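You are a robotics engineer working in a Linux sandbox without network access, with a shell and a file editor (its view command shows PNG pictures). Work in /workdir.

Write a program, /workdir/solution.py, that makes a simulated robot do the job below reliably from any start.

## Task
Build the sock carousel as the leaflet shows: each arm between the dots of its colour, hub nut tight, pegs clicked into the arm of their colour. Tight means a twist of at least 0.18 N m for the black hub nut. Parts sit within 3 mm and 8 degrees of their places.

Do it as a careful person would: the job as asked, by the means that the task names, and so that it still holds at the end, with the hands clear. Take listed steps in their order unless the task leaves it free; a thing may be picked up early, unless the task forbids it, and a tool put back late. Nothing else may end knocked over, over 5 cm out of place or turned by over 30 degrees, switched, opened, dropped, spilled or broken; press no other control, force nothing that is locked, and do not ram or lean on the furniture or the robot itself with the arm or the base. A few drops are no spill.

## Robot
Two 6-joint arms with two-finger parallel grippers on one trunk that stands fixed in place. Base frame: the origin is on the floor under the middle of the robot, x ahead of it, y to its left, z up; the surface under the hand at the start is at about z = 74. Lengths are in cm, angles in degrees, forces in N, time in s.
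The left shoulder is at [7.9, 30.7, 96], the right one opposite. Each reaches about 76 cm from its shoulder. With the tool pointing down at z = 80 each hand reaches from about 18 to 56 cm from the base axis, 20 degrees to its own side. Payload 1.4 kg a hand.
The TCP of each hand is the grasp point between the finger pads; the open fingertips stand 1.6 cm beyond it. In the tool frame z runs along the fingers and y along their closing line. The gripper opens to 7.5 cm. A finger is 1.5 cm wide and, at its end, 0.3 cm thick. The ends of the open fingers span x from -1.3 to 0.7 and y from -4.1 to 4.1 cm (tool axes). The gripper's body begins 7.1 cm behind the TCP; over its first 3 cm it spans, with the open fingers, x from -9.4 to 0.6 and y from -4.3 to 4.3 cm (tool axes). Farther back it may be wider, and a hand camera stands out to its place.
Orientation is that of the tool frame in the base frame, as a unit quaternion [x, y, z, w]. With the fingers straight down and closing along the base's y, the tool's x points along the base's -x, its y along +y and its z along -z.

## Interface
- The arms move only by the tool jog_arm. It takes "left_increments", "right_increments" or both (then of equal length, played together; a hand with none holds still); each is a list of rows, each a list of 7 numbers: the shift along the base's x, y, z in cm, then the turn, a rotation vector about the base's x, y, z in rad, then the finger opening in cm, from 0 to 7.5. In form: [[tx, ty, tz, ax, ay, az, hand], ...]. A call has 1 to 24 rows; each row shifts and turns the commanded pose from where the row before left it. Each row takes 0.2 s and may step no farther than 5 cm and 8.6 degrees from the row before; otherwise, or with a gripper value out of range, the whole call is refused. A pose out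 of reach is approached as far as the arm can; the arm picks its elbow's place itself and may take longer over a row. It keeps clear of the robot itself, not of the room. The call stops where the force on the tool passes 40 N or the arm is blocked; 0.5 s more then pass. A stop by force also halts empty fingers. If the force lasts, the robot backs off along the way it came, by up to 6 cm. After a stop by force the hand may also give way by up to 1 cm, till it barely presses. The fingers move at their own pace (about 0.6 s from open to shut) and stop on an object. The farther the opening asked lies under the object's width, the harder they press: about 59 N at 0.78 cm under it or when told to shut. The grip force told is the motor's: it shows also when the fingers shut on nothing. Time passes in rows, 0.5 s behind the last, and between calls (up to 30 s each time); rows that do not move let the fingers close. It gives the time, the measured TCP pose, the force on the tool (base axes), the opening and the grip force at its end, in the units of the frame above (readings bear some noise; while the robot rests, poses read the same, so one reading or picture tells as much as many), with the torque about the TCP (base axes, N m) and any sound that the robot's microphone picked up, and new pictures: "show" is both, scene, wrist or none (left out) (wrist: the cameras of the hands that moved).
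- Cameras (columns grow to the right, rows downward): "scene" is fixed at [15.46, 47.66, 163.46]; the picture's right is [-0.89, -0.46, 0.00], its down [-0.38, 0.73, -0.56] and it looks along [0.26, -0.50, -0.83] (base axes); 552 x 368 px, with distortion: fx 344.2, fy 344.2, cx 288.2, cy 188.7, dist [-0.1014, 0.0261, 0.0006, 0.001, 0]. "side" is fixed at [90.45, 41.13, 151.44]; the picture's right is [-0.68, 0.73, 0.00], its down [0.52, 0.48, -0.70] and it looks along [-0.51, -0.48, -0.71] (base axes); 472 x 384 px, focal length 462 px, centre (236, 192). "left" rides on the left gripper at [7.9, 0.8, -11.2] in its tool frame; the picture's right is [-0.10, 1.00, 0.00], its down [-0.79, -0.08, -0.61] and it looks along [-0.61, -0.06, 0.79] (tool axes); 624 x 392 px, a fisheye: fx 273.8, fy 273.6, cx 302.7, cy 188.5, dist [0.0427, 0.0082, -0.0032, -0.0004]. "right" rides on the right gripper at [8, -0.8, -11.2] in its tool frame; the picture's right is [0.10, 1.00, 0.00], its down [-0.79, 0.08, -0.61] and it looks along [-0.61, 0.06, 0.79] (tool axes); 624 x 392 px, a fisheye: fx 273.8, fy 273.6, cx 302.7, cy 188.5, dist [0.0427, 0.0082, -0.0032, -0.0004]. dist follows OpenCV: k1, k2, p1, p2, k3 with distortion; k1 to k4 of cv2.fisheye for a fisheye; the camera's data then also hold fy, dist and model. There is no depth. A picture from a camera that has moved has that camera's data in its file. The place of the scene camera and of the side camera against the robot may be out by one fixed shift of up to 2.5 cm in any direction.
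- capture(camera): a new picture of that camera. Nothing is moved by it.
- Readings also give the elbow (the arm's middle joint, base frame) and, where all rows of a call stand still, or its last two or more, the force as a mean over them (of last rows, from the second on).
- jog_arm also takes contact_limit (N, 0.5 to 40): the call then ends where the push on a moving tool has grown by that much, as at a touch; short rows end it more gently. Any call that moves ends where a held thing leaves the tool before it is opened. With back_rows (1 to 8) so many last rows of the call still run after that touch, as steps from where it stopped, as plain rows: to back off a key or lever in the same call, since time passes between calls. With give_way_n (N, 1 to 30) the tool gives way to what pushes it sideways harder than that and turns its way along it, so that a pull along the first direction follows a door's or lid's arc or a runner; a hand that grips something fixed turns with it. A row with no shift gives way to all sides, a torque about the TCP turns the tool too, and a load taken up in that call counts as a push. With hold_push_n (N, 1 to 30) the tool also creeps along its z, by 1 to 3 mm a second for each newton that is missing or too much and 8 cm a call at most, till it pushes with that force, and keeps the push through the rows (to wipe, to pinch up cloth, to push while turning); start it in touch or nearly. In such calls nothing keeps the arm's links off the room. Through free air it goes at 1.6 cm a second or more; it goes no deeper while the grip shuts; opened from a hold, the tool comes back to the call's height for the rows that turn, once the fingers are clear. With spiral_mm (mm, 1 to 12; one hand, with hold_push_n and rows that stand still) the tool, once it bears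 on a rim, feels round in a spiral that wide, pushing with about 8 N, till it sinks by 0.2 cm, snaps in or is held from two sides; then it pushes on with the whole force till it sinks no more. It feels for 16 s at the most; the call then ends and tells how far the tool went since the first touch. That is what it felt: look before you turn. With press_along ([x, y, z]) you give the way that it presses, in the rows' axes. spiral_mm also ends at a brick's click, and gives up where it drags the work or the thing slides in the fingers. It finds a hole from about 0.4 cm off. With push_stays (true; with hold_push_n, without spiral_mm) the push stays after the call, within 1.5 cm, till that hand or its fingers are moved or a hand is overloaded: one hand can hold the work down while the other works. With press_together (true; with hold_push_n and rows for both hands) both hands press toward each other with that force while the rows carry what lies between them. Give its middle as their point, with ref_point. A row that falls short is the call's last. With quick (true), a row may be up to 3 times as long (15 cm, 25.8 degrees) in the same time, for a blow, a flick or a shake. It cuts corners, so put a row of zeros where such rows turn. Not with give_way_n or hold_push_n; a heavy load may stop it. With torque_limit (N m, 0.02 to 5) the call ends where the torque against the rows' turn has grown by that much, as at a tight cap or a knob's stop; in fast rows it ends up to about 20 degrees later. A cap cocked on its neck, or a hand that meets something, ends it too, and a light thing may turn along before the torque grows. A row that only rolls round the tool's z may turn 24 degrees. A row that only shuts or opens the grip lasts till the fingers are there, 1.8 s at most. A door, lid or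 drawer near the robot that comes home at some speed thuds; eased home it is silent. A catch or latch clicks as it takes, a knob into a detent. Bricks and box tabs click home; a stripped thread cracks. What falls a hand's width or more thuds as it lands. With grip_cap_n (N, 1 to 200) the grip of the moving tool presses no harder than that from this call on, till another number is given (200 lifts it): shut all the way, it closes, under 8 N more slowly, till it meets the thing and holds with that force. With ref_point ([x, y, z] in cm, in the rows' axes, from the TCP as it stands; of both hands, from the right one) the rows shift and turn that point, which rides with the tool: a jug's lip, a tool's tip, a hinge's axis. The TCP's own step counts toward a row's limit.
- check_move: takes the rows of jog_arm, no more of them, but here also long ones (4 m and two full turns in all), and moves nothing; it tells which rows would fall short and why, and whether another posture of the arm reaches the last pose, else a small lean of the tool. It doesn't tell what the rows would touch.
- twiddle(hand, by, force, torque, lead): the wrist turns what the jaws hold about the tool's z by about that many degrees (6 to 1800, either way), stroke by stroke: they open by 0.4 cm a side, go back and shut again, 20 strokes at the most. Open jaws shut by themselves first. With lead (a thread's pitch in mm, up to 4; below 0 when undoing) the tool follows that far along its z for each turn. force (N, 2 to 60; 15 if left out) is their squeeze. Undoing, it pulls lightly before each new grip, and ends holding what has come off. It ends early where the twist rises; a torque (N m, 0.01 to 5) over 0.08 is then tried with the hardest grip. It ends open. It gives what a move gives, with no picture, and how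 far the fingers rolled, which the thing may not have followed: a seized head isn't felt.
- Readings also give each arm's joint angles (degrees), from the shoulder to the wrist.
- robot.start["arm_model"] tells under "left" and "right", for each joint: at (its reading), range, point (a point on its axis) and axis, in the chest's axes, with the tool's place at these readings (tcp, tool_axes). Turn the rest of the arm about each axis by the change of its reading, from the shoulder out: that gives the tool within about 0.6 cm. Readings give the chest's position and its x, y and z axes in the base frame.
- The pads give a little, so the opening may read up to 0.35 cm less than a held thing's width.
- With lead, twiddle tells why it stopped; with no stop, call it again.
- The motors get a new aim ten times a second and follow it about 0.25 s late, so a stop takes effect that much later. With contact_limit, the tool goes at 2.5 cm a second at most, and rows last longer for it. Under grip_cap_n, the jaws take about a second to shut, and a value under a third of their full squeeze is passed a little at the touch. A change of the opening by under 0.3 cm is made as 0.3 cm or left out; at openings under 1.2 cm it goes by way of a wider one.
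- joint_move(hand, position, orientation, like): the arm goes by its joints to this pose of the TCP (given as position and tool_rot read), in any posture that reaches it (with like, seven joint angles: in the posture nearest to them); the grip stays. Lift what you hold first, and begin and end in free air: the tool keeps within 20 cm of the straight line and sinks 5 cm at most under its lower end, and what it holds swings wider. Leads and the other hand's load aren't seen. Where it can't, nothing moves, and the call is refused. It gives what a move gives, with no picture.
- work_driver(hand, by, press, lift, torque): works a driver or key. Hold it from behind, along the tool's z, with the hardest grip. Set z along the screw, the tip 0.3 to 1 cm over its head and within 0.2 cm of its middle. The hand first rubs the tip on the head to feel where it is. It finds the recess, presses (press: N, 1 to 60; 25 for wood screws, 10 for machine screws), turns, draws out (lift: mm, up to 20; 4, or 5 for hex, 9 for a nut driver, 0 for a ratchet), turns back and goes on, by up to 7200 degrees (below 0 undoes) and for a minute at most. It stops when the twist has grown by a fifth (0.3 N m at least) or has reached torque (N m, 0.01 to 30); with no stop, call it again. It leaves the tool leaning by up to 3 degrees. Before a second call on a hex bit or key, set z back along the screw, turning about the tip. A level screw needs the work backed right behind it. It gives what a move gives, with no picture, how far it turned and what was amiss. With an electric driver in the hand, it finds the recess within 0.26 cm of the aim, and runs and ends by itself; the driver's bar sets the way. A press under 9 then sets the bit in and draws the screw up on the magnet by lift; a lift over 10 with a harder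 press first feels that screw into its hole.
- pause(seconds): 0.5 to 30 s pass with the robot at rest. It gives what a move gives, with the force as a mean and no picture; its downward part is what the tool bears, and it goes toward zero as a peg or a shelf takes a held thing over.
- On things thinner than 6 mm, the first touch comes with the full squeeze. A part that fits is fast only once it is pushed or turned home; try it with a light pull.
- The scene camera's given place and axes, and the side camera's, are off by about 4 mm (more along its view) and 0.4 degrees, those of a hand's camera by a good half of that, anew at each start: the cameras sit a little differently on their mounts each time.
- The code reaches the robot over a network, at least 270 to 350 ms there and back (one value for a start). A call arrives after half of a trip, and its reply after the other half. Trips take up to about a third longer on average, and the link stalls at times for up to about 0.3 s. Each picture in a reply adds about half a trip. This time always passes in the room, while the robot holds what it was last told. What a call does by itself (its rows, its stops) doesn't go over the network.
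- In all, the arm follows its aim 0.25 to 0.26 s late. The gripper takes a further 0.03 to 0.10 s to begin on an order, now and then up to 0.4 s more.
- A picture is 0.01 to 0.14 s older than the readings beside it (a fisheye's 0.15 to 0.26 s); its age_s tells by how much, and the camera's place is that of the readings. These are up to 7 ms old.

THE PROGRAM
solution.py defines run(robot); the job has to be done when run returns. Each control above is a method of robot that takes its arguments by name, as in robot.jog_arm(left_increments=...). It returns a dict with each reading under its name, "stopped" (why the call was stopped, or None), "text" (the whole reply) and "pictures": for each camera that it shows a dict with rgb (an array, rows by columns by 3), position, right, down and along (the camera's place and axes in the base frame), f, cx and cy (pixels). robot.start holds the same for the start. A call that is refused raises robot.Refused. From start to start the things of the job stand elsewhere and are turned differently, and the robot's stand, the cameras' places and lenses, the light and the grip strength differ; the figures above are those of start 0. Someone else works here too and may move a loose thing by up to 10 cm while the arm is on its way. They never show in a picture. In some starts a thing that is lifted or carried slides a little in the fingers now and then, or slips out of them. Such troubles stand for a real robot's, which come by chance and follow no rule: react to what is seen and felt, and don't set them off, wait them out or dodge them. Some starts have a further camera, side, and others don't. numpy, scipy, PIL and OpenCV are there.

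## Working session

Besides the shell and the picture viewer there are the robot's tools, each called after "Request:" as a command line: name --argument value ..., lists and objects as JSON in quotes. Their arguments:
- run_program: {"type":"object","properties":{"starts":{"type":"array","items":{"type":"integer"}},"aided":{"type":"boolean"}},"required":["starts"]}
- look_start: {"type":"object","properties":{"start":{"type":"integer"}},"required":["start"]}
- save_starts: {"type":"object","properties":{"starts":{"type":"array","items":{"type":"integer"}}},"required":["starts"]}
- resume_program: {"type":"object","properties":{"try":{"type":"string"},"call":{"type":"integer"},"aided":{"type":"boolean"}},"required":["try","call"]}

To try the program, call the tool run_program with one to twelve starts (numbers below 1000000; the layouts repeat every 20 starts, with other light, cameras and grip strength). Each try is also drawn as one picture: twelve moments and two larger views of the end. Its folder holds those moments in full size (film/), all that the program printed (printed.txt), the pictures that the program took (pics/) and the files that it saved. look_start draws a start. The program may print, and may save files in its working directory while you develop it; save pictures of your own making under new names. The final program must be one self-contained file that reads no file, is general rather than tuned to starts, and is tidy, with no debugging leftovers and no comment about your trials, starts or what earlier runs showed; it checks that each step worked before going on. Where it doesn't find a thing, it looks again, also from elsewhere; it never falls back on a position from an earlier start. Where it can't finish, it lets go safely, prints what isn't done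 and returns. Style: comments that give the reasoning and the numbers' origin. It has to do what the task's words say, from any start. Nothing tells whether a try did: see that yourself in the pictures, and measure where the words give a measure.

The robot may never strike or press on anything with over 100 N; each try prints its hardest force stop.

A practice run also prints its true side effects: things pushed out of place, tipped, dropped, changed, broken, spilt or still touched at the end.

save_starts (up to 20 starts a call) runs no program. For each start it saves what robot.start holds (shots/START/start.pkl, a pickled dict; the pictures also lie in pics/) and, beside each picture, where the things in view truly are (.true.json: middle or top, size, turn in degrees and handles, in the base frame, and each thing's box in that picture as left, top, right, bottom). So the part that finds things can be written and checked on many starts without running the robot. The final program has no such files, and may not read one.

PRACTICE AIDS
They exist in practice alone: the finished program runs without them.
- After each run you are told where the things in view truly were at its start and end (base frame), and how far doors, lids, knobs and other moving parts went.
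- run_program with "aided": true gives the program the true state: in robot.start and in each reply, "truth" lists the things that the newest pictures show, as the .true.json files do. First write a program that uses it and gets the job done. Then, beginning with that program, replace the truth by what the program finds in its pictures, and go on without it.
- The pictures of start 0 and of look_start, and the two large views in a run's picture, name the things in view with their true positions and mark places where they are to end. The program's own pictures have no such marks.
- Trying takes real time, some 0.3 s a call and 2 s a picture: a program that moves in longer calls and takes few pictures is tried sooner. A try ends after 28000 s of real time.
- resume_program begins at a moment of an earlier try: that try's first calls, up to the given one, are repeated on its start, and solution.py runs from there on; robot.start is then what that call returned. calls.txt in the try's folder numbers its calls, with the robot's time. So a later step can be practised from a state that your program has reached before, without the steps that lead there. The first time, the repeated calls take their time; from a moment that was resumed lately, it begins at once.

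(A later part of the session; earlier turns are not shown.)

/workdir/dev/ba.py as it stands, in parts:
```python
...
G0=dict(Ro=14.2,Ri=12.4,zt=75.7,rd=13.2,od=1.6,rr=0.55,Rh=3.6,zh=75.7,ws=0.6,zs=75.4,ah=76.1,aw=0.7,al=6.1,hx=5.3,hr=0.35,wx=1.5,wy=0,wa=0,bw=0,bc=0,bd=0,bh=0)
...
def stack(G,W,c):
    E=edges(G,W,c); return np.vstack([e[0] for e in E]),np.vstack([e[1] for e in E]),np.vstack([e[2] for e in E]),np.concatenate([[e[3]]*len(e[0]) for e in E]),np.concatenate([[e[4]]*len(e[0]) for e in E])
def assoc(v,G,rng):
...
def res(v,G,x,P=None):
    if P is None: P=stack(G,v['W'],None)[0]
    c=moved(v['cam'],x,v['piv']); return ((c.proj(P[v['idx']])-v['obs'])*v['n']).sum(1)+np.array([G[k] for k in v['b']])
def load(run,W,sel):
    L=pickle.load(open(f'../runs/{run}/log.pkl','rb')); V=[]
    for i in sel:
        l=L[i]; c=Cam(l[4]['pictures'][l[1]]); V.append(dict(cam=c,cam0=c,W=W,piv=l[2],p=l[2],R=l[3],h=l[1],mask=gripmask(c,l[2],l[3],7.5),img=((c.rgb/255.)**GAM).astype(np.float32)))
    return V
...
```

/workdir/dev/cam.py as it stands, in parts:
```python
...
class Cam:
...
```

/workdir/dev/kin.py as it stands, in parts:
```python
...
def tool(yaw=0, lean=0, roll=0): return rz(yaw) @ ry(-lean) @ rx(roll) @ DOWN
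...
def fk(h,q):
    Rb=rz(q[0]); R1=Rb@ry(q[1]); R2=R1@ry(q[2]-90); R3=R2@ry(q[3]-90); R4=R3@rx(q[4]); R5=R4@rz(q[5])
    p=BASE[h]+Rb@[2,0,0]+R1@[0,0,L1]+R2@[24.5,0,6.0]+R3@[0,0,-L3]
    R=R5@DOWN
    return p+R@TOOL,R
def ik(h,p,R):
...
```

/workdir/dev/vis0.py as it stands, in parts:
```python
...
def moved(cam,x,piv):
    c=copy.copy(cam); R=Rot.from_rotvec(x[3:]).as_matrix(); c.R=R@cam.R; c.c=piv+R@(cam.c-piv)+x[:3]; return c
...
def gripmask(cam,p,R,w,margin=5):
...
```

```bash
cd /workdir; cat dev/vis0.py dev/ba.py; cat dev/mont.py dev/pl.py; cat dev/reach.py
```

```text
import numpy as np, cv2, pickle, copy
from cam import Cam, ortho, tri
from kin import *
from scipy.optimize import least_squares
ANG=dict(green=90,yellow=30,orange=-30,red=-90,purple=-150,blue=150)
HUE=dict(red=0,orange=25,yellow=50,green=125,blue=215,purple=275)
def unit(a): return np.array([np.cos(np.radians(a)),np.sin(np.radians(a)),0*np.asarray(a)]).T
def member(rgb,c):
    f=rgb.astype(np.float32)/255; hsv=cv2.cvtColor(f,cv2.COLOR_RGB2HSV); h,s,v=hsv[...,0],hsv[...,1],hsv[...,2]
    if c=='white': return f.min(-1)*1.6
    dh=np.abs((h-HUE[c]+180)%360-180); w=dict(red=14,orange=11,yellow=12,green=40,blue=25,purple=30)[c]
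    return np.clip((s-0.15)/0.3,0,1)*np.clip(1.5-dh/w,0,1)
def moved(cam,x,piv):
    c=copy.copy(cam); R=Rot.from_rotvec(x[3:]).as_matrix(); c.R=R@cam.R; c.c=piv+R@(cam.c-piv)+x[:3]; return c
def seg(a,b,step=0.5,trim=0.15):
    a=np.array(a,float);b=np.array(b,float);L=np.linalg.norm(b-a); n=max(1,int((L-2*trim)/step)); t=(trim+(np.arange(n)+.5)/n*(L-2*trim))/L
    return a+t[:,None]*(b-a),np.tile((b-a)/L,(n,1))
def sample(img,uv): return cv2.remap(img,uv[...,0].astype(np.float32),uv[...,1].astype(np.float32),cv2.INTER_LINEAR,borderMode=cv2.BORDER_REPLICATE)
def search(M,uv,n,rng):
    t=np.arange(-rng-2,rng+2.01,.5); pr=sample(M,uv[:,None]+t[None,:,None]*n[:,None])
    g=pr[:,:-8]+pr[:,1:-7]-pr[:,7:-1]-pr[:,8:]; g=g/2; tt=t[4:-4]
    k=np.argmax(g*(1-0.3*(tt/rng)**2),1); return tt[k],g[np.arange(len(k)),k]
def subpix(img,uv,n,t0,half=2.5):
    t=np.linspace(-half,half,11)
    for _ in range(2):
        pr=sample(img,uv[:,None]+(t0[:,None]+t)[...,None]*n[:,None]); d=pr[:,0]-pr[:,-1]
        a=((pr-pr[:,-1:])*d[:,None]).sum(-1)/((d*d).sum(-1)[:,None]+1e-9)
        t0=t0+np.clip(np.trapezoid(a,t,axis=1)-half,-1.5,1.5)
    return t0
FINGER=np.array([[.75,0,1.75],[.75,.3,1.75],[-1,0,1.75],[-1,.3,1.75],[.7,.8,-1],[.7,2.5,-4.8],[.9,2.5,-6.6],[.9,0,-6.6],[-4.6,0,-4.1],[-4.6,2.5,-4.8],[-6,0,-6.6],[-6,2.5,-6.6]])
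BODY=np.array([[x,y,z] for x in (.7,-9) for y in (-5,-2.5,0,2.5,5) for z in (-6.1,-13)])
def gripmask(cam,p,R,w,margin=5):
    m=np.zeros(cam.rgb.shape[:2],np.uint8)
    parts=[BODY]
    for s in (1,-1):
        F=FINGER*[1,s,1]+[0,s*w/2,0]
        parts+=[F[[0,1,2,3,4,8]],F[[4,5,6,7,8,9,10,11,0]]]
    for V in parts: cv2.fillConvexPoly(m,cv2.convexHull(np.round(cam.proj(V@R.T+p)).astype(np.int32)),1)
    v,u=np.indices(m.shape); m[np.hypot(u-cam.cx,v-cam.cy)>290]=1; m[[0,-1]]=1
    return cv2.dilate(m,cv2.getStructuringElement(cv2.MORPH_ELLIPSE,(2*margin+1,)*2))>0
from vis0 import *
from PIL import Image
import sys
GAM=float(sys.argv[1]) if len(sys.argv)>1 else 1
G0=dict(Ro=14.2,Ri=12.4,zt=75.7,rd=13.2,od=1.6,rr=0.55,Rh=3.6,zh=75.7,ws=0.6,zs=75.4,ah=76.1,aw=0.7,al=6.1,hx=5.3,hr=0.35,wx=1.5,wy=0,wa=0,bw=0,bc=0,bd=0,bh=0)
FIX=['wa','al','hx','hr','bh']
NP=36;PH=0
def edges(G,W,c):
    """list of (P,T,N outward,class,biaskey); N = outward normal of the object in the top plane"""
    E=[]; W0=np.array([*W,0]); W=W0+[G['wx'],G['wy'],0]; Z=np.array([0,0,1.])
    def add(P,T,N,cl,b): E.append((P,T,N*np.ones_like(P),cl,b))
    for r,s in ((G['Ro'],1),(G['Ri'],-1)):
        a=np.arange(0,360,2.5)+1.25; U=unit(a); P=W+r*U+G['zt']*Z
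        add(P,unit(a+90),s*U,'white','bw')
    a=np.arange(0,360,7.5); U=unit(a); add(W+G['Rh']*U+G['zh']*Z,unit(a+90),U,'white','bw')
    for a in (60,180,300):
        for s in (1,-1):
            P,T=seg(W+4.2*unit(a)+s*G['ws']*unit(a+90)+G['zs']*Z,W+11.5*unit(a)+s*G['ws']*unit(a+90)+G['zs']*Z); add(P,T,s*unit(a+90),'white','bw')
    for col,a in ANG.items():
        for s in (1,-1):
            b=np.arange(0,360,30); add(W+G['rd']*unit(a)+s*G['od']*unit(a+90)+G['rr']*unit(b)+G['zt']*Z,unit(b+90),unit(b),'dot'+col,'bd')
    for col,(x,y) in dict(red=(-10,-25),yellow=(-5,-25),blue=(0,-25),orange=(-10,25),purple=(-5,25),green=(0,25)).items():
        o=W0+[x,y,0]; V=np.array([[1,1],[-1,1],[-1,-1],[1,-1]])*[G['aw'],G['al']]
        for i in range(4):
            A,B=V[i],V[(i+1)%4]; N=np.r_[(B-A)[1],-(B-A)[0],0]; N/=np.linalg.norm(N)
            n=24 if i%2 else 2; t=(np.arange(n)+.5)/n*.9+.05
            P=o+np.c_[A+t[:,None]*(B-A),np.full(n,G['ah'])]; T=np.tile(np.cross(Z,N),(n,1))
            k=np.abs(np.abs(t-.5)*12.2-2.5)>1.3 if i%2 else t>0
            add(P[k],T[k],N,col,'bc'); add(np.c_[P[:,:2],np.full(n,74.87)],T,N,'low'+col,'bc')
    return E
def stack(G,W,c):
    E=edges(G,W,c); return np.vstack([e[0] for e in E]),np.vstack([e[1] for e in E]),np.vstack([e[2] for e in E]),np.concatenate([[e[3]]*len(e[0]) for e in E]),np.concatenate([[e[4]]*len(e[0]) for e in E])
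def assoc(v,G,rng):
    c=v['cam']; P,T,N,cl,b=stack(G,v['W'],c); facing=((c.c-P)*N).sum(1)>0
    low=np.char.startswith(cl,'low'); dot=np.char.startswith(cl,'dot'); ok=dot|(facing==low)
    uv=c.proj(P); t=c.proj(P+.01*T)-uv; n=np.c_[t[:,1],-t[:,0]]; n/=np.linalg.norm(n,axis=1)[:,None]
    inn=np.where(low[:,None],[0,0,-1.],N); n*=np.sign(((c.proj(P+.01*inn)-uv)*n).sum(1))[:,None]
    iu=np.clip(np.round(uv),0,[623,391]).astype(int); ok&=~v['mask'][iu[:,1],iu[:,0]]&(np.linalg.norm(P-c.c,axis=1)<40)
    t0=np.zeros(len(P)); g=np.zeros(len(P))
    for k in set(cl):
        m=cl==k; col=k.removeprefix('low').removeprefix('dot')
        if col not in v: v[col]=member(c.rgb,col)
        t0[m],g[m]=search(v[col],uv[m],n[m],rng)
    t0=subpix(v['img'],uv,n,t0); ok&=g>np.where(cl=='white',.45,.4)
    v['idx']=np.where(ok)[0]; v['obs']=(uv+t0[:,None]*n)[ok]; v['n']=n[ok]; v['b']=b[ok]; v['cl']=cl[ok]
def res(v,G,x,P=None):
    if P is None: P=stack(G,v['W'],None)[0]
    c=moved(v['cam'],x,v['piv']); return ((c.proj(P[v['idx']])-v['obs'])*v['n']).sum(1)+np.array([G[k] for k in v['b']])
def load(run,W,sel):
    L=pickle.load(open(f'../runs/{run}/log.pkl','rb')); V=[]
    for i in sel:
        l=L[i]; c=Cam(l[4]['pictures'][l[1]]); V.append(dict(cam=c,cam0=c,W=W,piv=l[2],p=l[2],R=l[3],h=l[1],mask=gripmask(c,l[2],l[3],7.5),img=((c.rgb/255.)**GAM).astype(np.float32)))
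    return V
def fitpose(v,G):
    for rng in (16,12,8,5,3,2):
        assoc(v,G,rng); P=stack(G,v['W'],None)[0]
        r=least_squares(lambda x:res(v,G,x,P),np.zeros(6),loss='cauchy',f_scale=rng/6,x_scale=[1,1,1,.05,.05,.05]); v['cam']=moved(v['cam'],r.x,v['piv'])
def draw(v,G,S=3):
    im=cv2.resize(v['cam'].rgb,None,fx=S,fy=S,interpolation=cv2.INTER_CUBIC); r=res(v,G,np.zeros(6))
    for o,n,e in zip(v['obs'],v['n'],r):
        a=(o+.5)*S-.5; cv2.line(im,tuple(np.round(a).astype(int)),tuple(np.round(a-n*e*S*5).astype(int)),(255,0,255),1)
    return im
if __name__=='__main__':
    V=load('002_start0',(42.5,-11),[0,5,6,7,8,9,11,12,13])+load('003_start9',(37.5,-6),[6]); G=dict(G0)
    for v in V: fitpose(v,G)
    K=[k for k in G if k not in FIX]
    for it in range(5):
        for v in V: assoc(v,G,2)
        def f(x):
            g=dict(G); g.update(zip(K,x)); Ps={W:stack(g,W,None)[0] for W in set(v['W'] for v in V)}
            return np.concatenate([res(v,g,x[len(K)+6*i:][:6],Ps[v['W']]) for i,v in enumerate(V)])
        r=least_squares(f,np.r_[[G[k] for k in K],np.zeros(6*len(V))],loss='cauchy',f_scale=.25,x_scale='jac',max_nfev=15)
        G.update(zip(K,r.x))
        for i,v in enumerate(V): v['cam']=moved(v['cam'],r.x[len(K)+6*i:][:6],v['piv'])
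        print({k:round(float(x),3) for k,x in G.items()},np.median(np.abs(r.fun)))
    for v in V:
        dR=v['cam'].R@v['cam0'].R.T; print(len(v['idx']),np.median(np.abs(res(v,G,np.zeros(6)))).round(2),'dp',v['cam'].c+dR@(v['p']-v['cam0'].c)-v['p'],'dr',np.degrees(Rot.from_matrix(dR).as_rotvec()))
    pickle.dump((G,[(v['cam'],v['W']) for v in V]),open('/tmp/ba.pkl','wb'))
    Image.fromarray(np.vstack([draw(V[3],G)[:900],draw(V[4],G)[:900]])).save('/tmp/a.png')
import sys
from PIL import Image, ImageDraw
def mont(files,out,cols=2,scale=1.5,crop=None):
    ims=[]
    for f in files:
        im=Image.open(f).convert('RGB')
        if crop: im=im.crop(crop)
        im=im.resize((int(im.width*scale),int(im.height*scale)),Image.LANCZOS)
        ImageDraw.Draw(im).text((3,3),f.split('/')[-1],fill='yellow'); ims.append(im)
    w=max(i.width for i in ims);h=max(i.height for i in ims)
    W=Image.new('RGB',(w*cols,h*((len(ims)+cols-1)//cols)))
    for k,i in enumerate(ims): W.paste(i,((k%cols)*w,(k//cols)*h))
    W.save(out)
if __name__=='__main__':
    a=sys.argv; crop=tuple(map(int,a[4].split(','))) if a[4]!='-' else None
    mont(a[5:],a[1],int(a[2]),float(a[3]),crop)
import numpy as np, cv2
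def plot(panels,out,cols=3,W=600,Hh=400):
    ims=[]
    for title,series in panels:
        im=np.full((Hh,W,3),255,np.uint8)
        xs=np.concatenate([np.asarray(s[0],float) for s in series]); ys=np.concatenate([np.asarray(s[1],float) for s in series])
        x0,x1,y0,y1=np.nanmin(xs),np.nanmax(xs),np.nanmin(ys),np.nanmax(ys)
        if x1==x0:x1+=1
        if y1==y0:y1+=1
        f=lambda x,y:(int(50+(x-x0)/(x1-x0)*(W-70)),int(Hh-30-(y-y0)/(y1-y0)*(Hh-60)))
        for t in np.linspace(0,1,5):
            y=y0+t*(y1-y0);x=x0+t*(x1-x0)
            cv2.line(im,f(x0,y),f(x1,y),(220,220,220)); cv2.line(im,f(x,y0),f(x,y1),(220,220,220))
            cv2.putText(im,f'{y:.2f}',(0,f(x0,y)[1]),0,0.4,(0,0,0)); cv2.putText(im,f'{x:.2f}',(f(x,y0)[0]-15,Hh-10),0,0.4,(0,0,0))
        for k,s in enumerate(series):
            c=[(0,0,255),(0,160,0),(255,0,0),(0,160,200),(200,0,200),(120,120,0),(0,0,0)][k%7]
            pts=[f(a,b) for a,b in zip(s[0],s[1]) if np.isfinite(a) and np.isfinite(b)]
            for a in pts: cv2.circle(im,a,2,c,-1)
            if len(s)<3:
                for a,b in zip(pts,pts[1:]): cv2.line(im,a,b,c,1,cv2.LINE_AA)
        cv2.putText(im,title,(60,15),0,0.5,(0,0,0)); ims.append(im)
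    while len(ims)%cols: ims.append(np.full((Hh,W,3),255,np.uint8))
    cv2.imwrite(out,np.vstack([np.hstack(ims[i:i+cols]) for i in range(0,len(ims),cols)]))
from kin import *
ANG=dict(green=90,yellow=30,orange=-30,red=-90,purple=-150,blue=150)
def ok(q,emin=38): return q is not None and q[2]>emin and q[2]<165 and abs(q[3])<84 and abs(q[4])<80 and abs(q[5])<112
def minlean(h,p,yaws):
    for lean in sorted(range(-25,60,5),key=abs):
        for y in yaws:
            q=ik(h,np.array(p),tool(y,lean))
            if ok(q): return f'{lean:3d}@{(y+180)%360-180:4d}'
    return '   --   '
for W in [(37.5,-6),(42.5,-6),(42.5,-11),(42.5,-16),(47.5,-11),(47.5,-1),(47.5,4)]:
    print('wheel',W)
    for c,a in ANG.items():
        u=np.array([np.cos(np.radians(a)),np.sin(np.radians(a))])
        s=f'{c:7s}'
        for nm,r,z in (('arm',7.9,77.6),('in',5.4,82.3),('out',10.4,82.3)):
            s+=f' |{nm} '
            for h in ('left','right'): s+=' '+h[0].upper()+minlean(h,[*(np.array(W)+r*u),z],[a,a+180])
        print(s)
    print(' nut',[minlean(h,[*W,79],range(-180,180,15)) for h in ('left','right')], 'far pegs',minlean('left',[W[0]+12.5,W[1]+20.5,81],[0]),minlean('right',[W[0]+12.5,W[1]-20.5,81],[0]),minlean('right',[W[0]+12.5,W[1]-31,81],[0]))
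```

View /workdir/start0/pics/000_scene.png

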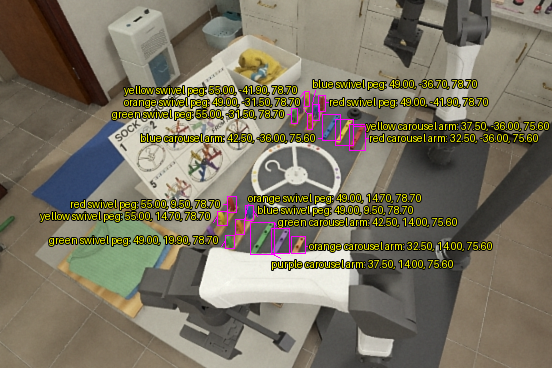

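```bash
cd /workdir; ls runs/002_start0/pics runs/003_start9/pics | head -80; cat dev/e2.py; cat dev/e3.py; cat dev/e1.py
```

```text
runs/002_start0/pics:
000_left.json
000_left.png
000_right.json
000_right.png
000_scene.json
000_scene.png
000_side.json
000_side.png
002_right.json
002_right.png
005_right.json
005_right.png
007_right.json
007_right.png
009_right.json
009_right.png
012_right.json
012_right.png
014_right.json
014_right.png
017_right.json
017_right.png
019_right.json
019_right.png
023_right.json
023_right.png
025_right.json
025_right.png
028_right.json
028_right.png
030_right.json
030_right.png
034_right.json
034_right.png
038_right.json
038_right.png

runs/003_start9/pics:
000_left.json
000_left.png
000_right.json
000_right.png
000_scene.json
000_scene.png
000_side.json
000_side.png
005_right.json
005_right.png
007_right.json
007_right.png
011_right.json
011_right.png
017_left.json
017_left.png
019_left.json
019_left.png
021_left.json
021_left.png
037_right.json
037_right.png
050_right.json
050_right.png
057_right.json
057_right.png
064_right.json
064_right.png
077_right.json
077_right.png
084_right.json
084_right.png
098_right.json
098_right.png
111_right.json
111_right.png
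118_right.json
118_right.png
125_right.json
125_right.png
138_right.json
def goq(h,q,**k):
    p,R=fk(h.n,q); dp=p-h.cp; dr=Rot.from_matrix(R@h.cR.T).as_rotvec()
    d=h.jog([[*dp,*dr,h.g]],**k); h.cp=p; h.cR=R; return d
def run(robot):
    R=H(robot,'right'); L=H(robot,'left')
    R.go([40,-20,97],tool(0,0)); L.go([35,35,97],tool(0,0))
    R.go([56,-9,86],tool(0,35)); R.pic('leaf')
    R.go([57.5,-8,83.5],tool(0,35)); R.pic('leaf')
    R.go([56,-9,92],tool(0,35)); R.go([63,-9,94],tool(0,35)); R.pic('leaf')
    R.go([40,-25,97],tool(0,0))
    L.go([52,8,95],tool(-10,35)); L.go([60,7,85],tool(-10,35)); L.pic('leaf')
    L.go([62,7,88],tool(-10,35)); L.pic('leaf')
    L.go([60,16,90],tool(-10,35)); L.pic('leaf')
    L.go([35,30,97],tool(0,0))
    # joint ramps above the wheel
    R.go([40,-8,84],tool(0,10))
    q0=ik('right',R.cp,R.cR)
    for j in range(6):
        amp=[1.2,3.2,3.2,3.6,2.8,2.4][j]
        seq=np.r_[np.linspace(0,amp,11)[1:],np.linspace(amp,-amp,21)[1:],np.linspace(-amp,amp/2,16)[1:],0]
        for k,a in enumerate(seq):
            q=q0.copy(); q[j]+=a; d=goq(R,q); qm=ik('right',R.p,R.R)
            print('ramp',j,round(a,2),qm-q0,R.f,d['time'])
            if k in (9,19,24,29,39,44): R.pic(f'ramp{j}')
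    dump()
REC=[]
def goqs(h,qs,tag,**k):
    rows=[]
    for q in qs:
        p,R=fk(h.n,q); rows.append([*(p-h.cp),*Rot.from_matrix(R@h.cR.T).as_rotvec(),h.g]); h.cp=p; h.cR=R
    d=h.jog(rows,**k); REC.append((tag,h.n,np.array(qs),{a:b for a,b in d.items() if a!='pictures'})); return ik(h.n,h.p,h.R)
def run(robot):
    R=H(robot,'right'); rng=np.random.default_rng(0)
    print(robot.check_move(right_increments=[[1,0,0,0,0,0,7.5],[60,0,0,0,0,0,7.5]]))
    for name,P,T in (('a',[40,-8,82],tool(0,10)),('b',[47,-2,82],tool(30,25)),('c',[33,-20,82],tool(-90,0))):
        R.go(np.array(P)+[0,0,6],T)
        lag=np.array([.35,1.4,1.1,1.5,1.1,.7])
        for speed in (3,8):
          for it in range(10):
            p=np.array(P)+np.r_[rng.uniform(-.3,.3,2),0]
            qa=ik('right',p+[0,0,2.5],T); qb=ik('right',p,T); s=np.sign(qb-qa); s[np.abs(qb-qa)<1e-3]=1
            q1=qa-s*(lag+1); qc=ik('right',R.cp,R.cR)
            qs=[(qc+q1)/2,q1,q1,qa,qa+s*lag]+[ik('right',p+[0,0,2.5*(1-(k+1)/speed)],T)+s*lag for k in range(speed)]
            q=goqs(R,qs,f'{name}{speed}'); print(name,speed,s,q-qb,R.p-p)
          print()
        for it in range(10):
            p=np.array(P)+np.r_[rng.uniform(-.3,.3,2),0]; qb=ik('right',p,T)
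            qs=[qb+lag*a for a in (0,1.6,1.6,0,-1.4,-1.4,0,1.25,1.25,0,-1.1,-1.1,0,1,1,0,-.9,-.9,0)]
            q=goqs(R,qs,f'{name}d'); print(name,'dither',q-qb,R.p-p)
        R.go(np.array(P)+[0,0,6],T)
    R.go([40,-20,92],tool(0,0))
    for k in range(3):
        t=tool(10*k,10); d=robot.joint_move(hand='right',position=[40,-20+2*k,90],orientation=list(Rot.from_matrix(t).as_quat())); R.upd(d); R.cp=np.array([40,-20+2*k,90.]); R.cR=t
        print(d['time'],ik('right',R.p,R.R)-ik('right',R.cp,R.cR),R.f); 
        R.go(R.cp+[3,3,3]); R.go(R.cp-[3,3,3])
    print(d['text'])
    pickle.dump(REC,open('rec.pkl','wb'))
def run(robot):
    print([a for a in dir(robot) if not a.startswith('__')])
    R=H(robot,'right'); L=H(robot,'left')
    d=R.go([40,-36,95],tool(0,0)); print(d['text']); d=R.pic(); print(d.keys()); print(d['text'])
    R.go([45,-20,97],tool(0,25)); R.pic()
    R.go([52,-20,90],tool(0,35)); R.pic()
    R.go([54,-6,95],tool(0,35)); R.pic()
    R.go([54,-18,98],tool(0,40)); R.pic()
    R.go([40,-11,90],tool(0,0)); R.pic()
    R.go([40,-11,82],tool(0,0)); R.pic()
    R.go([38,-11,80],tool(0,20)); R.pic()
    R.go([38,-20,88],tool(0,0))
    R.go([34,-36,80],tool(0,0)); R.pic()
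    R.go([36,-46,80],tool(0,0)); R.pic()
    R.go([33,-46,79],tool(0,30)); R.pic()
    R.go([42,-36,82],tool(0,25)); R.pic()
    R.go([42,-36,90],tool(0,0))
    R.go([47,-31,86],tool(-70,10)); R.pic()
    R.go([36,-36,92],tool(0,0))
    R.go(g=0,hold=4); R.pic()
    dump()
```

```bash
cd /workdir; P=runs/002_start0/pics; python dev/mont.py /tmp/a.png 2 1.5 - $P/017_right.png $P/019_right.png $P/023_right.png $P/028_right.png $P/030_right.png $P/034_right.png; P=runs/003_start9/pics;  python dev/mont.py /tmp/b.png 2 1.5 - $P/005_right.png $P/007_right.png $P/017_left.png $P/019_left.png
```

```text
(no output)
```

View /tmp/a.png

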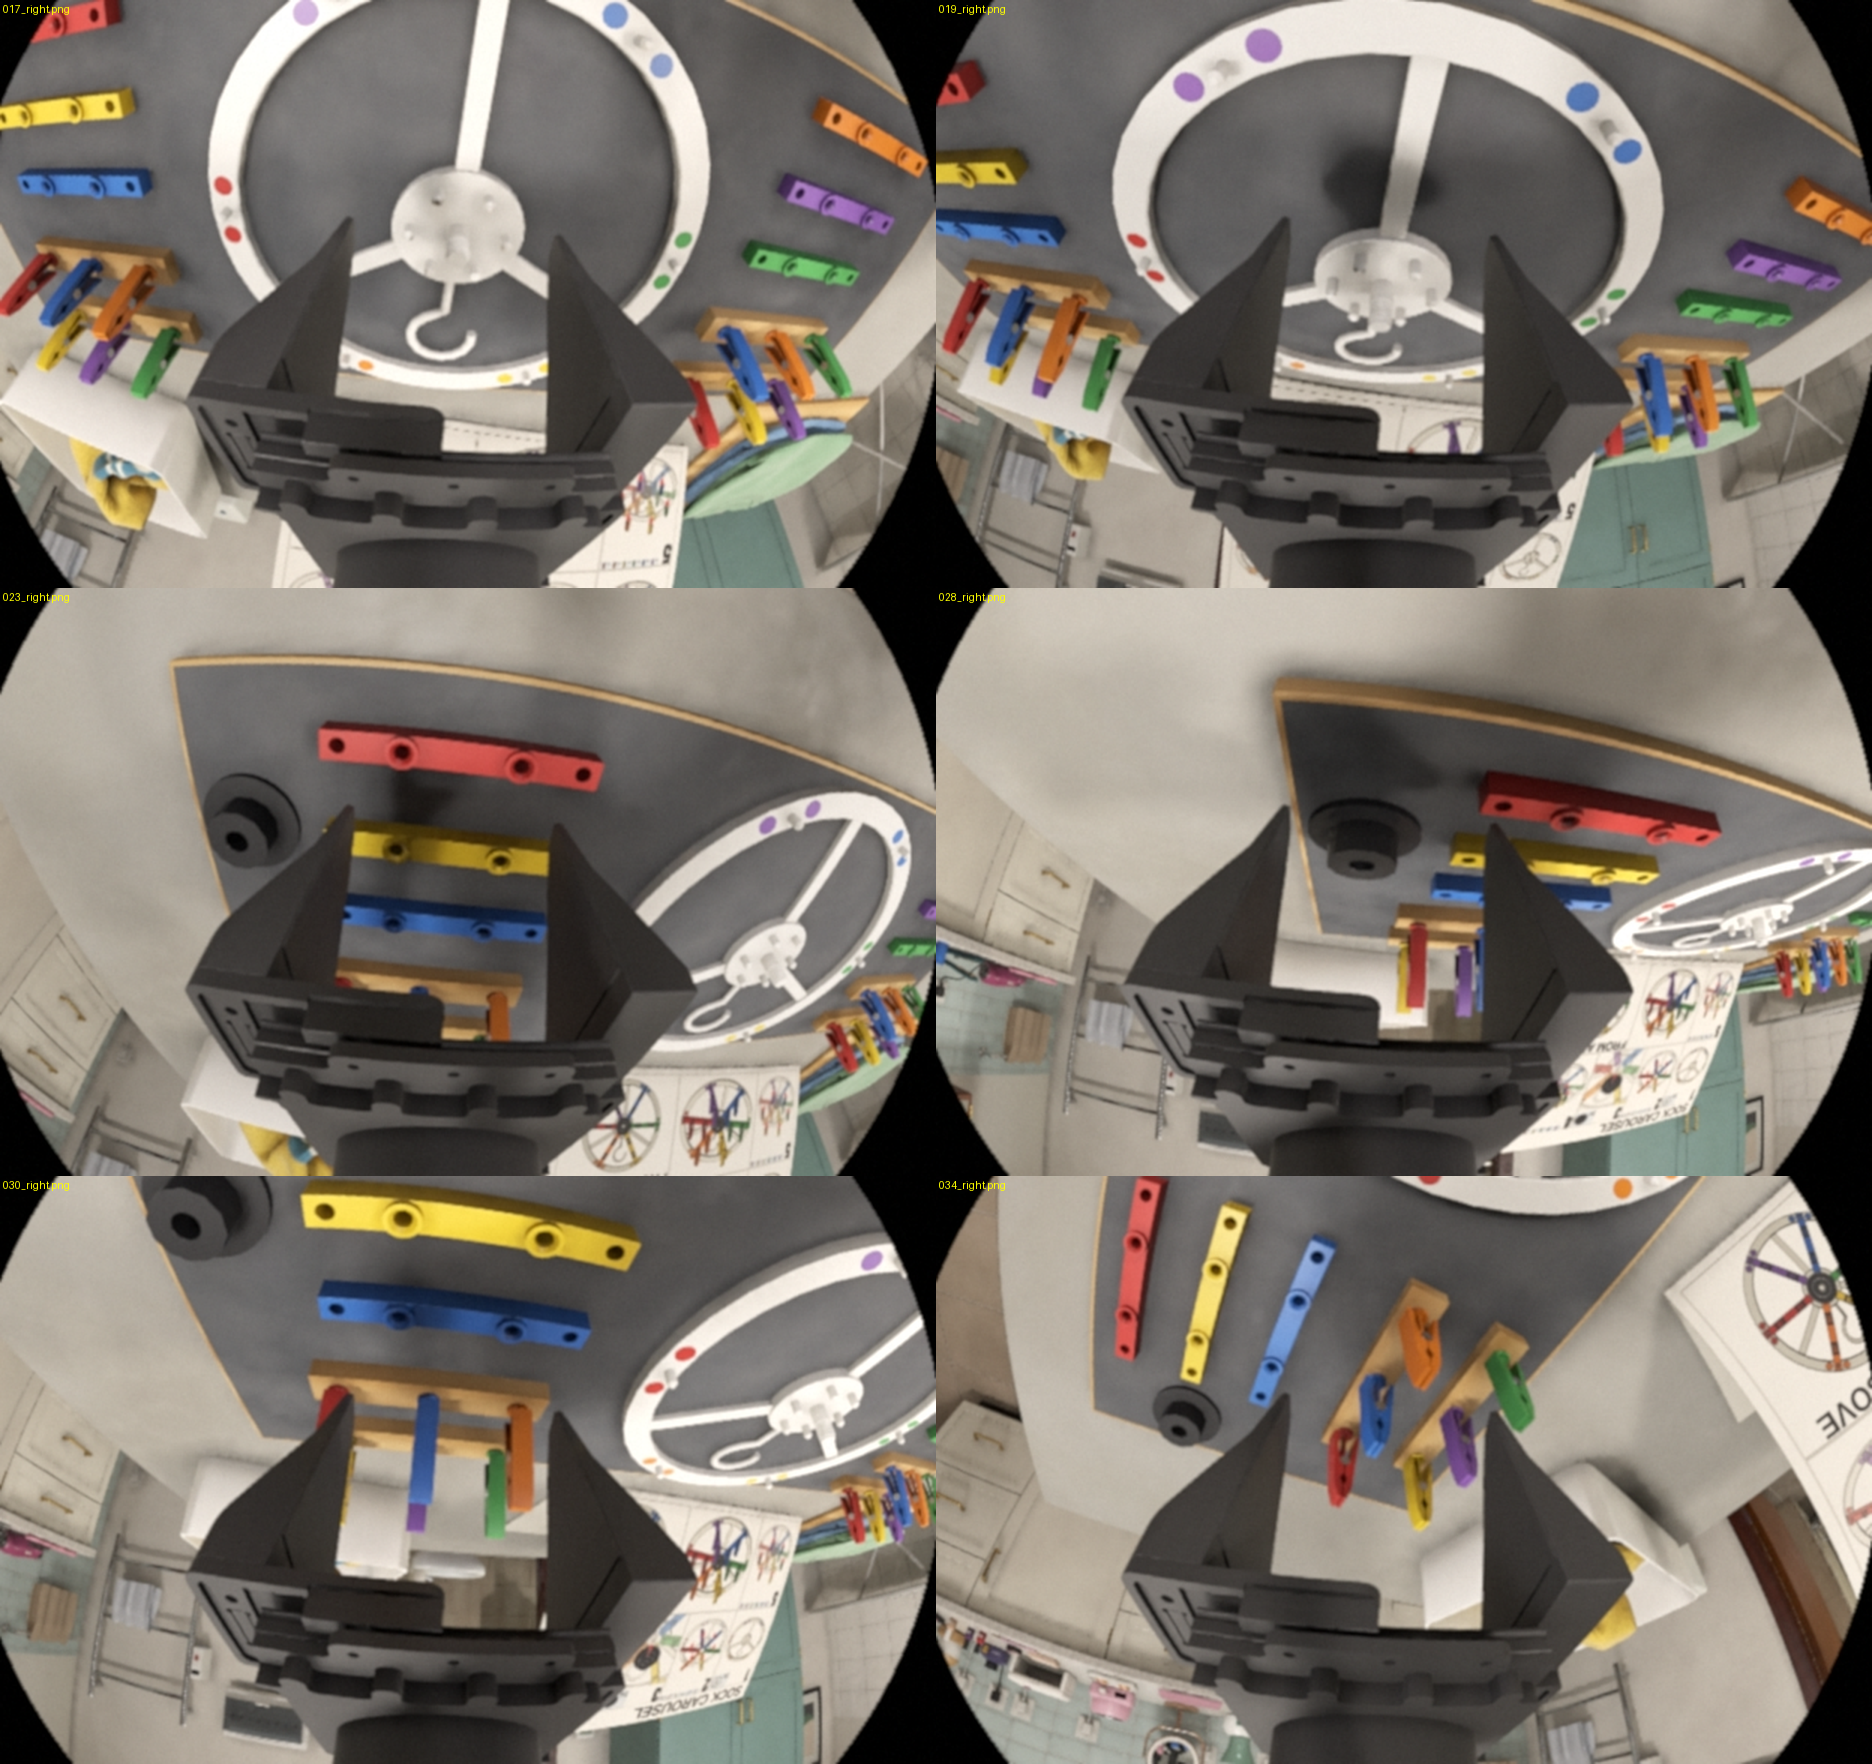

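View /tmp/b.png

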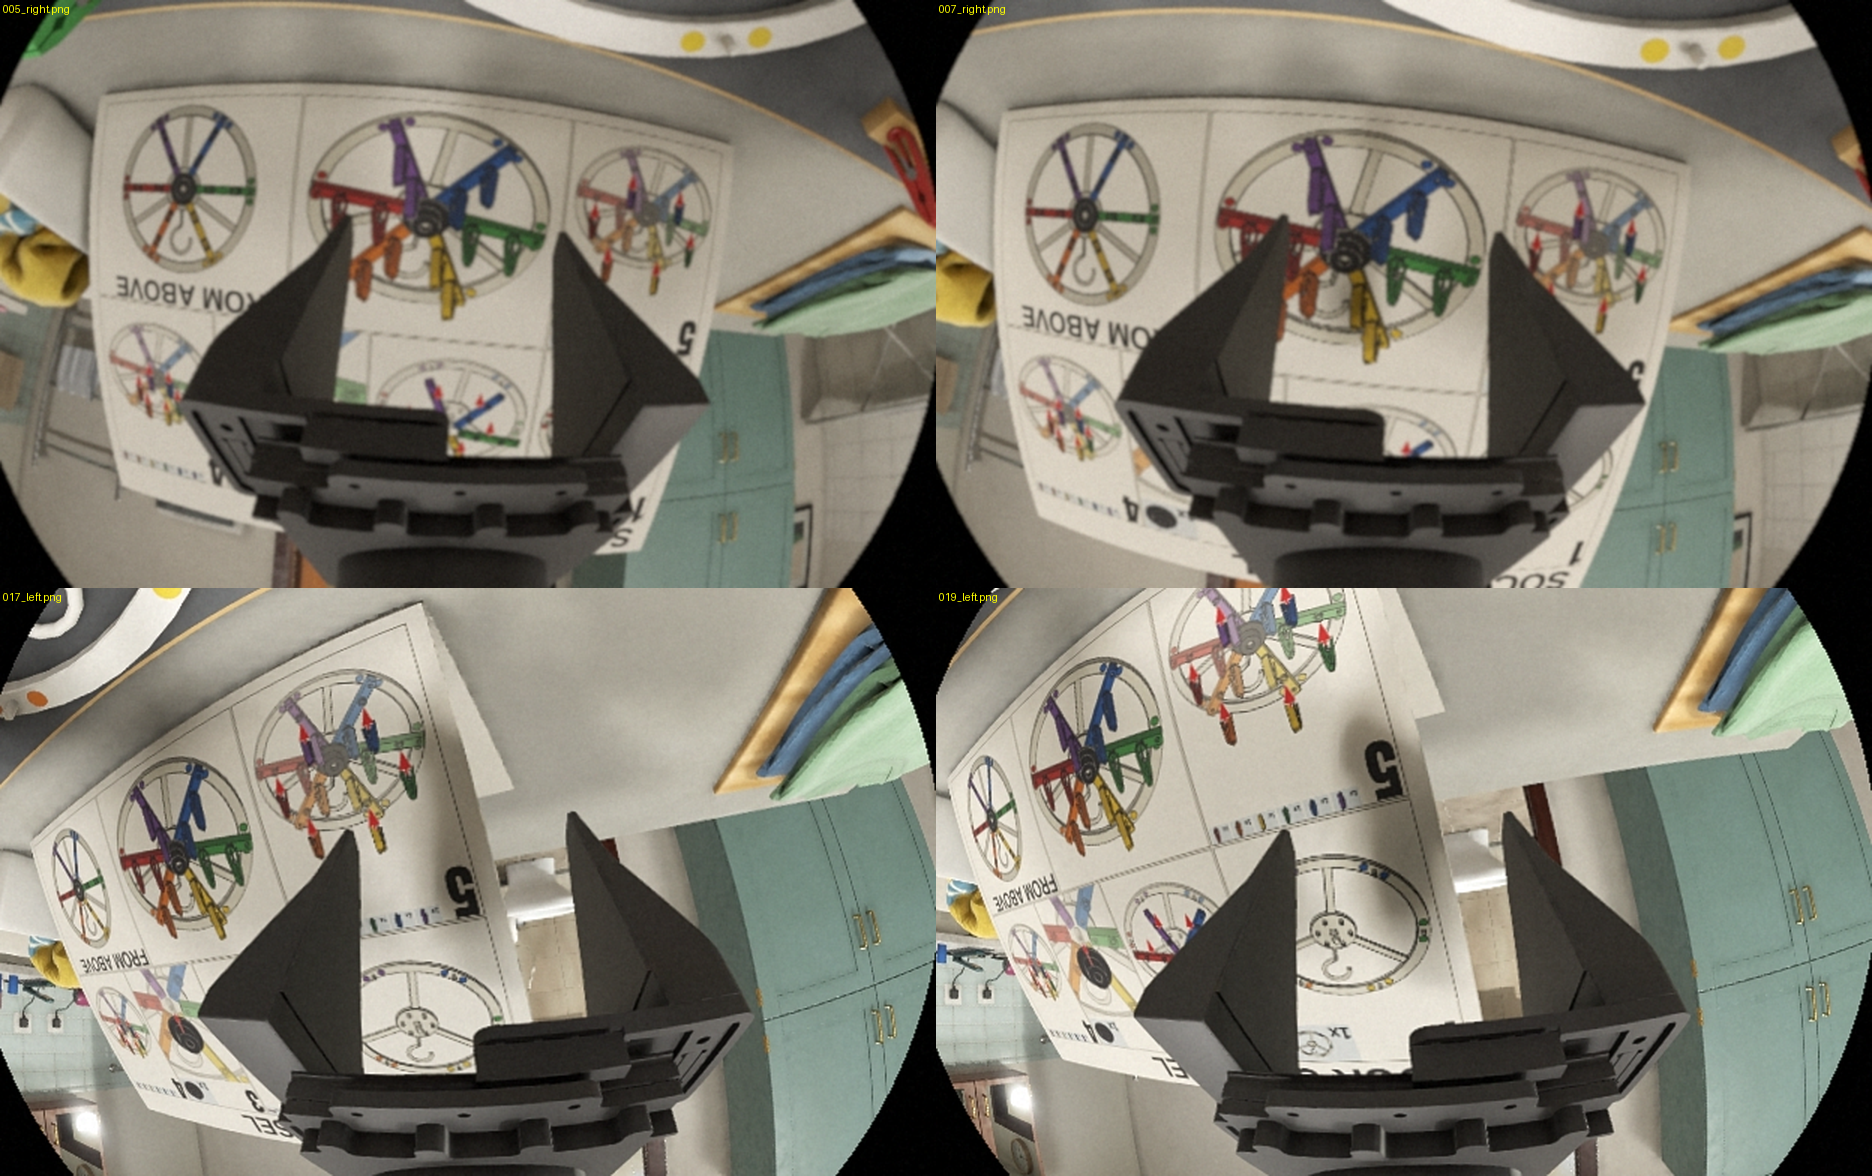

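```bash
cd /workdir/dev; python - <<'E'
import pickle
G,_=pickle.load(open('/tmp/ba.pkl','rb')); print({k:round(float(v),3) for k,v in G.items()})
E
cat > x0.py <<'E'
# experiment core
LAGP=np.array([.35,1.4,1.6,1.5,.9,.7]); LAGN=np.array([.35,1.4,.7,1.5,.9,.7])
LOG=[]
def slerp(A,B,t): return Rot.from_rotvec(Rot.from_matrix(B@A.T).as_rotvec()*t).as_matrix()@A
def ang(A,B): return np.degrees(np.linalg.norm(Rot.from_matrix(B@A.T).as_rotvec()))
class H:
    def __init__(s,robot,n):
        s.r=robot; s.n=n; s.dl=np.zeros(6); s.upd(robot.start); s.cp=s.p.copy(); s.cR=s.R.copy(); s.g=min(s.w,7.5); s.off=np.zeros(6); s.mount=None
    def upd(s,d):
        s.d=d; n=s.n; s.p=np.array(d[n+'_position']); s.R=Rot.from_quat(d[n+'_tool_rot']).as_matrix(); s.w=d[n+'_grip_width']; s.f=np.array(d[n+'_ft_force']); s.tq=np.array(d[n+'_ft_torque']); s.q=ik(n,s.p,s.R)
    def pose(s): return fk(s.n,s.q+s.dl)
    def sync(s,p=None,R=None):
        p=s.p if p is None else p; R=s.R if R is None else R
        d=s.r.joint_move(hand=s.n,position=list(map(float,p)),orientation=list(map(float,Rot.from_matrix(R).as_quat()))); s.cp=np.array(p,float); s.cR=R; s.upd(d); s.off=np.zeros(6)
    def send(s,qs,**k):
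        rows=[]
        for q in qs:
            p,R=fk(s.n,q); dp=p-s.cp; dr=Rot.from_matrix(R@s.cR.T).as_rotvec()
            n=max(1,int(np.ceil(max(np.linalg.norm(dp)/4.8,np.degrees(np.linalg.norm(dr))/8.4))))
            dp=np.round(dp/n,2); rows+=[[*map(float,dp),*map(float,dr/n),float(s.g)]]*n; s.cp=s.cp+n*dp; s.cR=R
        for i in range(0,len(rows),24):
            d=s.r.jog_arm(**{s.n+'_increments':rows[i:i+24]},**k); s.upd(d)
            if d['stopped']: print('STOP',d['stopped']); break
        return d
    def path(s,p,R,step=3.,comp=True,frm=None):
        p0,R0=frm or s.pose(); n=max(1,int(np.ceil(max(np.linalg.norm(p-p0)/step,ang(R0,R)/7)))); qs=[]; last=ik(s.n,p0,R0)-s.dl
        for k in range(1,n+1):
            q=ik(s.n,p0+(p-p0)*k/n,slerp(R0,R,k/n))-s.dl; v=q-last; last=q
            s.off=np.where(v>.03,LAGP,np.where(v<-.03,-LAGN,s.off))*comp; qs.append(q+s.off)
        return qs
    def go(s,p=None,R=None,g=None,step=3.,tag='',**k):
        p=s.tp if p is None else np.array(p,float); R=s.tR if R is None else R
        if g is not None: s.g=g
        d=s.send(s.path(p,R,step),**k); s.tp=p; s.tR=R; s.rep(tag); return d
    def rep(s,tag=''):
        P,Q=s.pose(); print(s.n[0],tag,'at',P,'err',P-s.tp,np.degrees(Rot.from_matrix(Q@s.tR.T).as_rotvec()),'w',s.w,'f',s.f,s.tq,'dq',s.q-ik(s.n,s.cp,s.cR),s.d['stopped'],'t',s.d['time'],snd(s.d))
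    def grip(s,g,**k):
        s.g=g; d=s.r.jog_arm(**{s.n+'_increments':[[0,0,0,0,0,0,g]]*k.pop('n',2)},**k); s.upd(d); s.rep('grip'); return d
    def stroke(s,p,R,h=2.5,n=8,end=0,tag='stroke',**k):
        """come down on p from h above it, all joints arriving from a known side"""
        p=np.array(p,float); up=np.array([0,0,1.]); Q=lambda z:ik(s.n,p+z*up,R)-s.dl
        qa=Q(h); sg=np.where(Q(0)-qa>=-1e-3,1,-1); lag=np.where(sg>0,LAGP,-LAGN); q1=qa-lag-sg
        qc=ik(s.n,s.cp,s.cR); m=int(round(n*(h+end)/h))
        qs=[(qc+q1)/2,q1,q1,qa,qa+lag]+[Q(h-(h+end)*(i+1)/m)+lag for i in range(m)]
        d=s.send(qs,**k); s.off=lag; s.tp=p-end*up; s.tR=R; s.rep(tag); return d
    def pic(s,tag=''):
        d=s.r.capture(camera=s.n); LOG.append((tag,s.n,s.p.copy(),s.R.copy(),d,s.w,s.dl.copy(),{h.n:(h.p.copy(),h.R.copy(),h.dl.copy(),h.w) for h in HANDS})); return d
    def look(s,tag='',rngs=(16,12,8,5,3,2)):
        c=Cam(s.pic(tag)['pictures'][s.n]); P,Q=s.pose(); c0=copy.copy(c); mask=gripmask(c,s.p,s.R,s.w)
        dR=Q@s.R.T; c.R=dR@c0.R; c.c=P+dR@(c0.c-s.p)
        v=dict(cam=c,W=B0,piv=P,mask=mask,img=((c.rgb/255.)**2.2).astype(np.float32))
        for rng in rngs:
            assoc(v,G,rng); PP=stack(G,v['W'],None)[0]; x0=np.zeros(6)
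            r=least_squares(lambda x:np.r_[res(v,G,x,PP),x[:3]*.3,x[3:]*5],x0,loss='cauchy',f_scale=rng/6,x_scale=[1,1,1,.05,.05,.05]); v['cam']=moved(v['cam'],r.x,v['piv'])
        c=v['cam']; dR=c.R@c0.R.T; P2=c.c+dR@(s.p-c0.c); s.dl=ik(s.n,P2,dR@s.R)-s.q
        print('   look',tag,len(v['idx']),np.median(np.abs(r.fun)).round(2),'moved',P2-P,'delta',s.dl); LOG[-1]=LOG[-1]+(c.c,c.R)
def snd(d):
    return [l for l in d['text'].split('\n') if 'sound' in l.lower() or 'hear' in l.lower()] or ''
HANDS=[]
def dump(): pickle.dump(LOG,open('log.pkl','wb'))
E
cat > mk0.sh <<'E'
#!/bin/bash
cd /workdir/dev
( cat cam.py kin.py; grep -v '^from cam\|^from kin' vis0.py; sed -n '/^G0=/,/^def load/p' ba.py | sed '$d'; python -c "
import pickle
G,_=pickle.load(open('/tmp/ba.pkl','rb')); print('G=',{k:round(float(v),3) for k,v in G.items()})"; cat x0.py $1 ) > ../solution.py
E
chmod +x mk0.sh
cat > e4.py <<'E'
B0=(37.5,-6); W=np.array([39,-6,0.])
def run(robot):
  try:
    R=H(robot,'right'); L=H(robot,'left'); HANDS.extend([R,L])
    R.go([36,-20,95],tool(0,0)); R.look('a',(30,20,16,12,8,5,3,2))
    R.go([38,-12,88],tool(0,0)); R.look('b')
    # red arm
    R.go([30,-28,88],tool(90,0),g=3.6); R.look('c')
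    R.stroke([27.5,-31,80],tool(90,0)); R.look('d')
    R.stroke([27.5,-31,76.9],tool(90,0),h=3); R.look('e')
    R.grip(0); R.pic('held')
    R.go([27.5,-31,82]); R.pic('held')
    R.go([36,-12,92],tool(90,0)); R.pic('held')
    # show it to the left camera
    L.go([36,22,92],tool(-60,0)); L.look('l',(30,20,16,12,8,5,3,2))
    L.go([38,14,90],tool(-70,20)); L.look('l')
    R.go([40,-10,94],tool(90,0)); L.pic('side')
    R.go([40,-8,94],tool(60,45)); L.pic('under')
    R.go([40,-2,94],tool(60,70)); L.pic('under')
    R.go([40,-10,94],tool(90,0))
    L.go([36,22,92],tool(-60,0)); L.go([33,30,95],tool(0,0))
    R.go([39,-14,84],tool(90,0)); R.look('f')
    R.stroke([39,-14,79.5],tool(90,0)); R.look('g')
    R.stroke([39,-14,79.2],tool(90,0)); R.look('g')
    d=R.stroke([39,-14,79.0],tool(90,0),end=1.5); R.look('h'); print(d['text'])
    R.grip(3.5); R.pic('rel')
    R.go([39,-14,84]); R.look('i')
  finally: dump()
E
./mk0.sh e4.py; cd ..; python -c "import solution"
```

```text
{'Ro': 14.182, 'Ri': 12.429, 'zt': 75.694, 'rd': 13.212, 'od': 1.622, 'rr': 0.61, 'Rh': 3.579, 'zh': 75.643, 'ws': 0.583, 'zs': 75.351, 'ah': 76.087, 'aw': 0.69, 'al': 6.1, 'hx': 5.3, 'hr': 0.35, 'wx': 1.508, 'wy': -0.006, 'wa': 0.0, 'bw': 0.077, 'bc': -0.104, 'bd': -0.325, 'bh': 0.0}
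```

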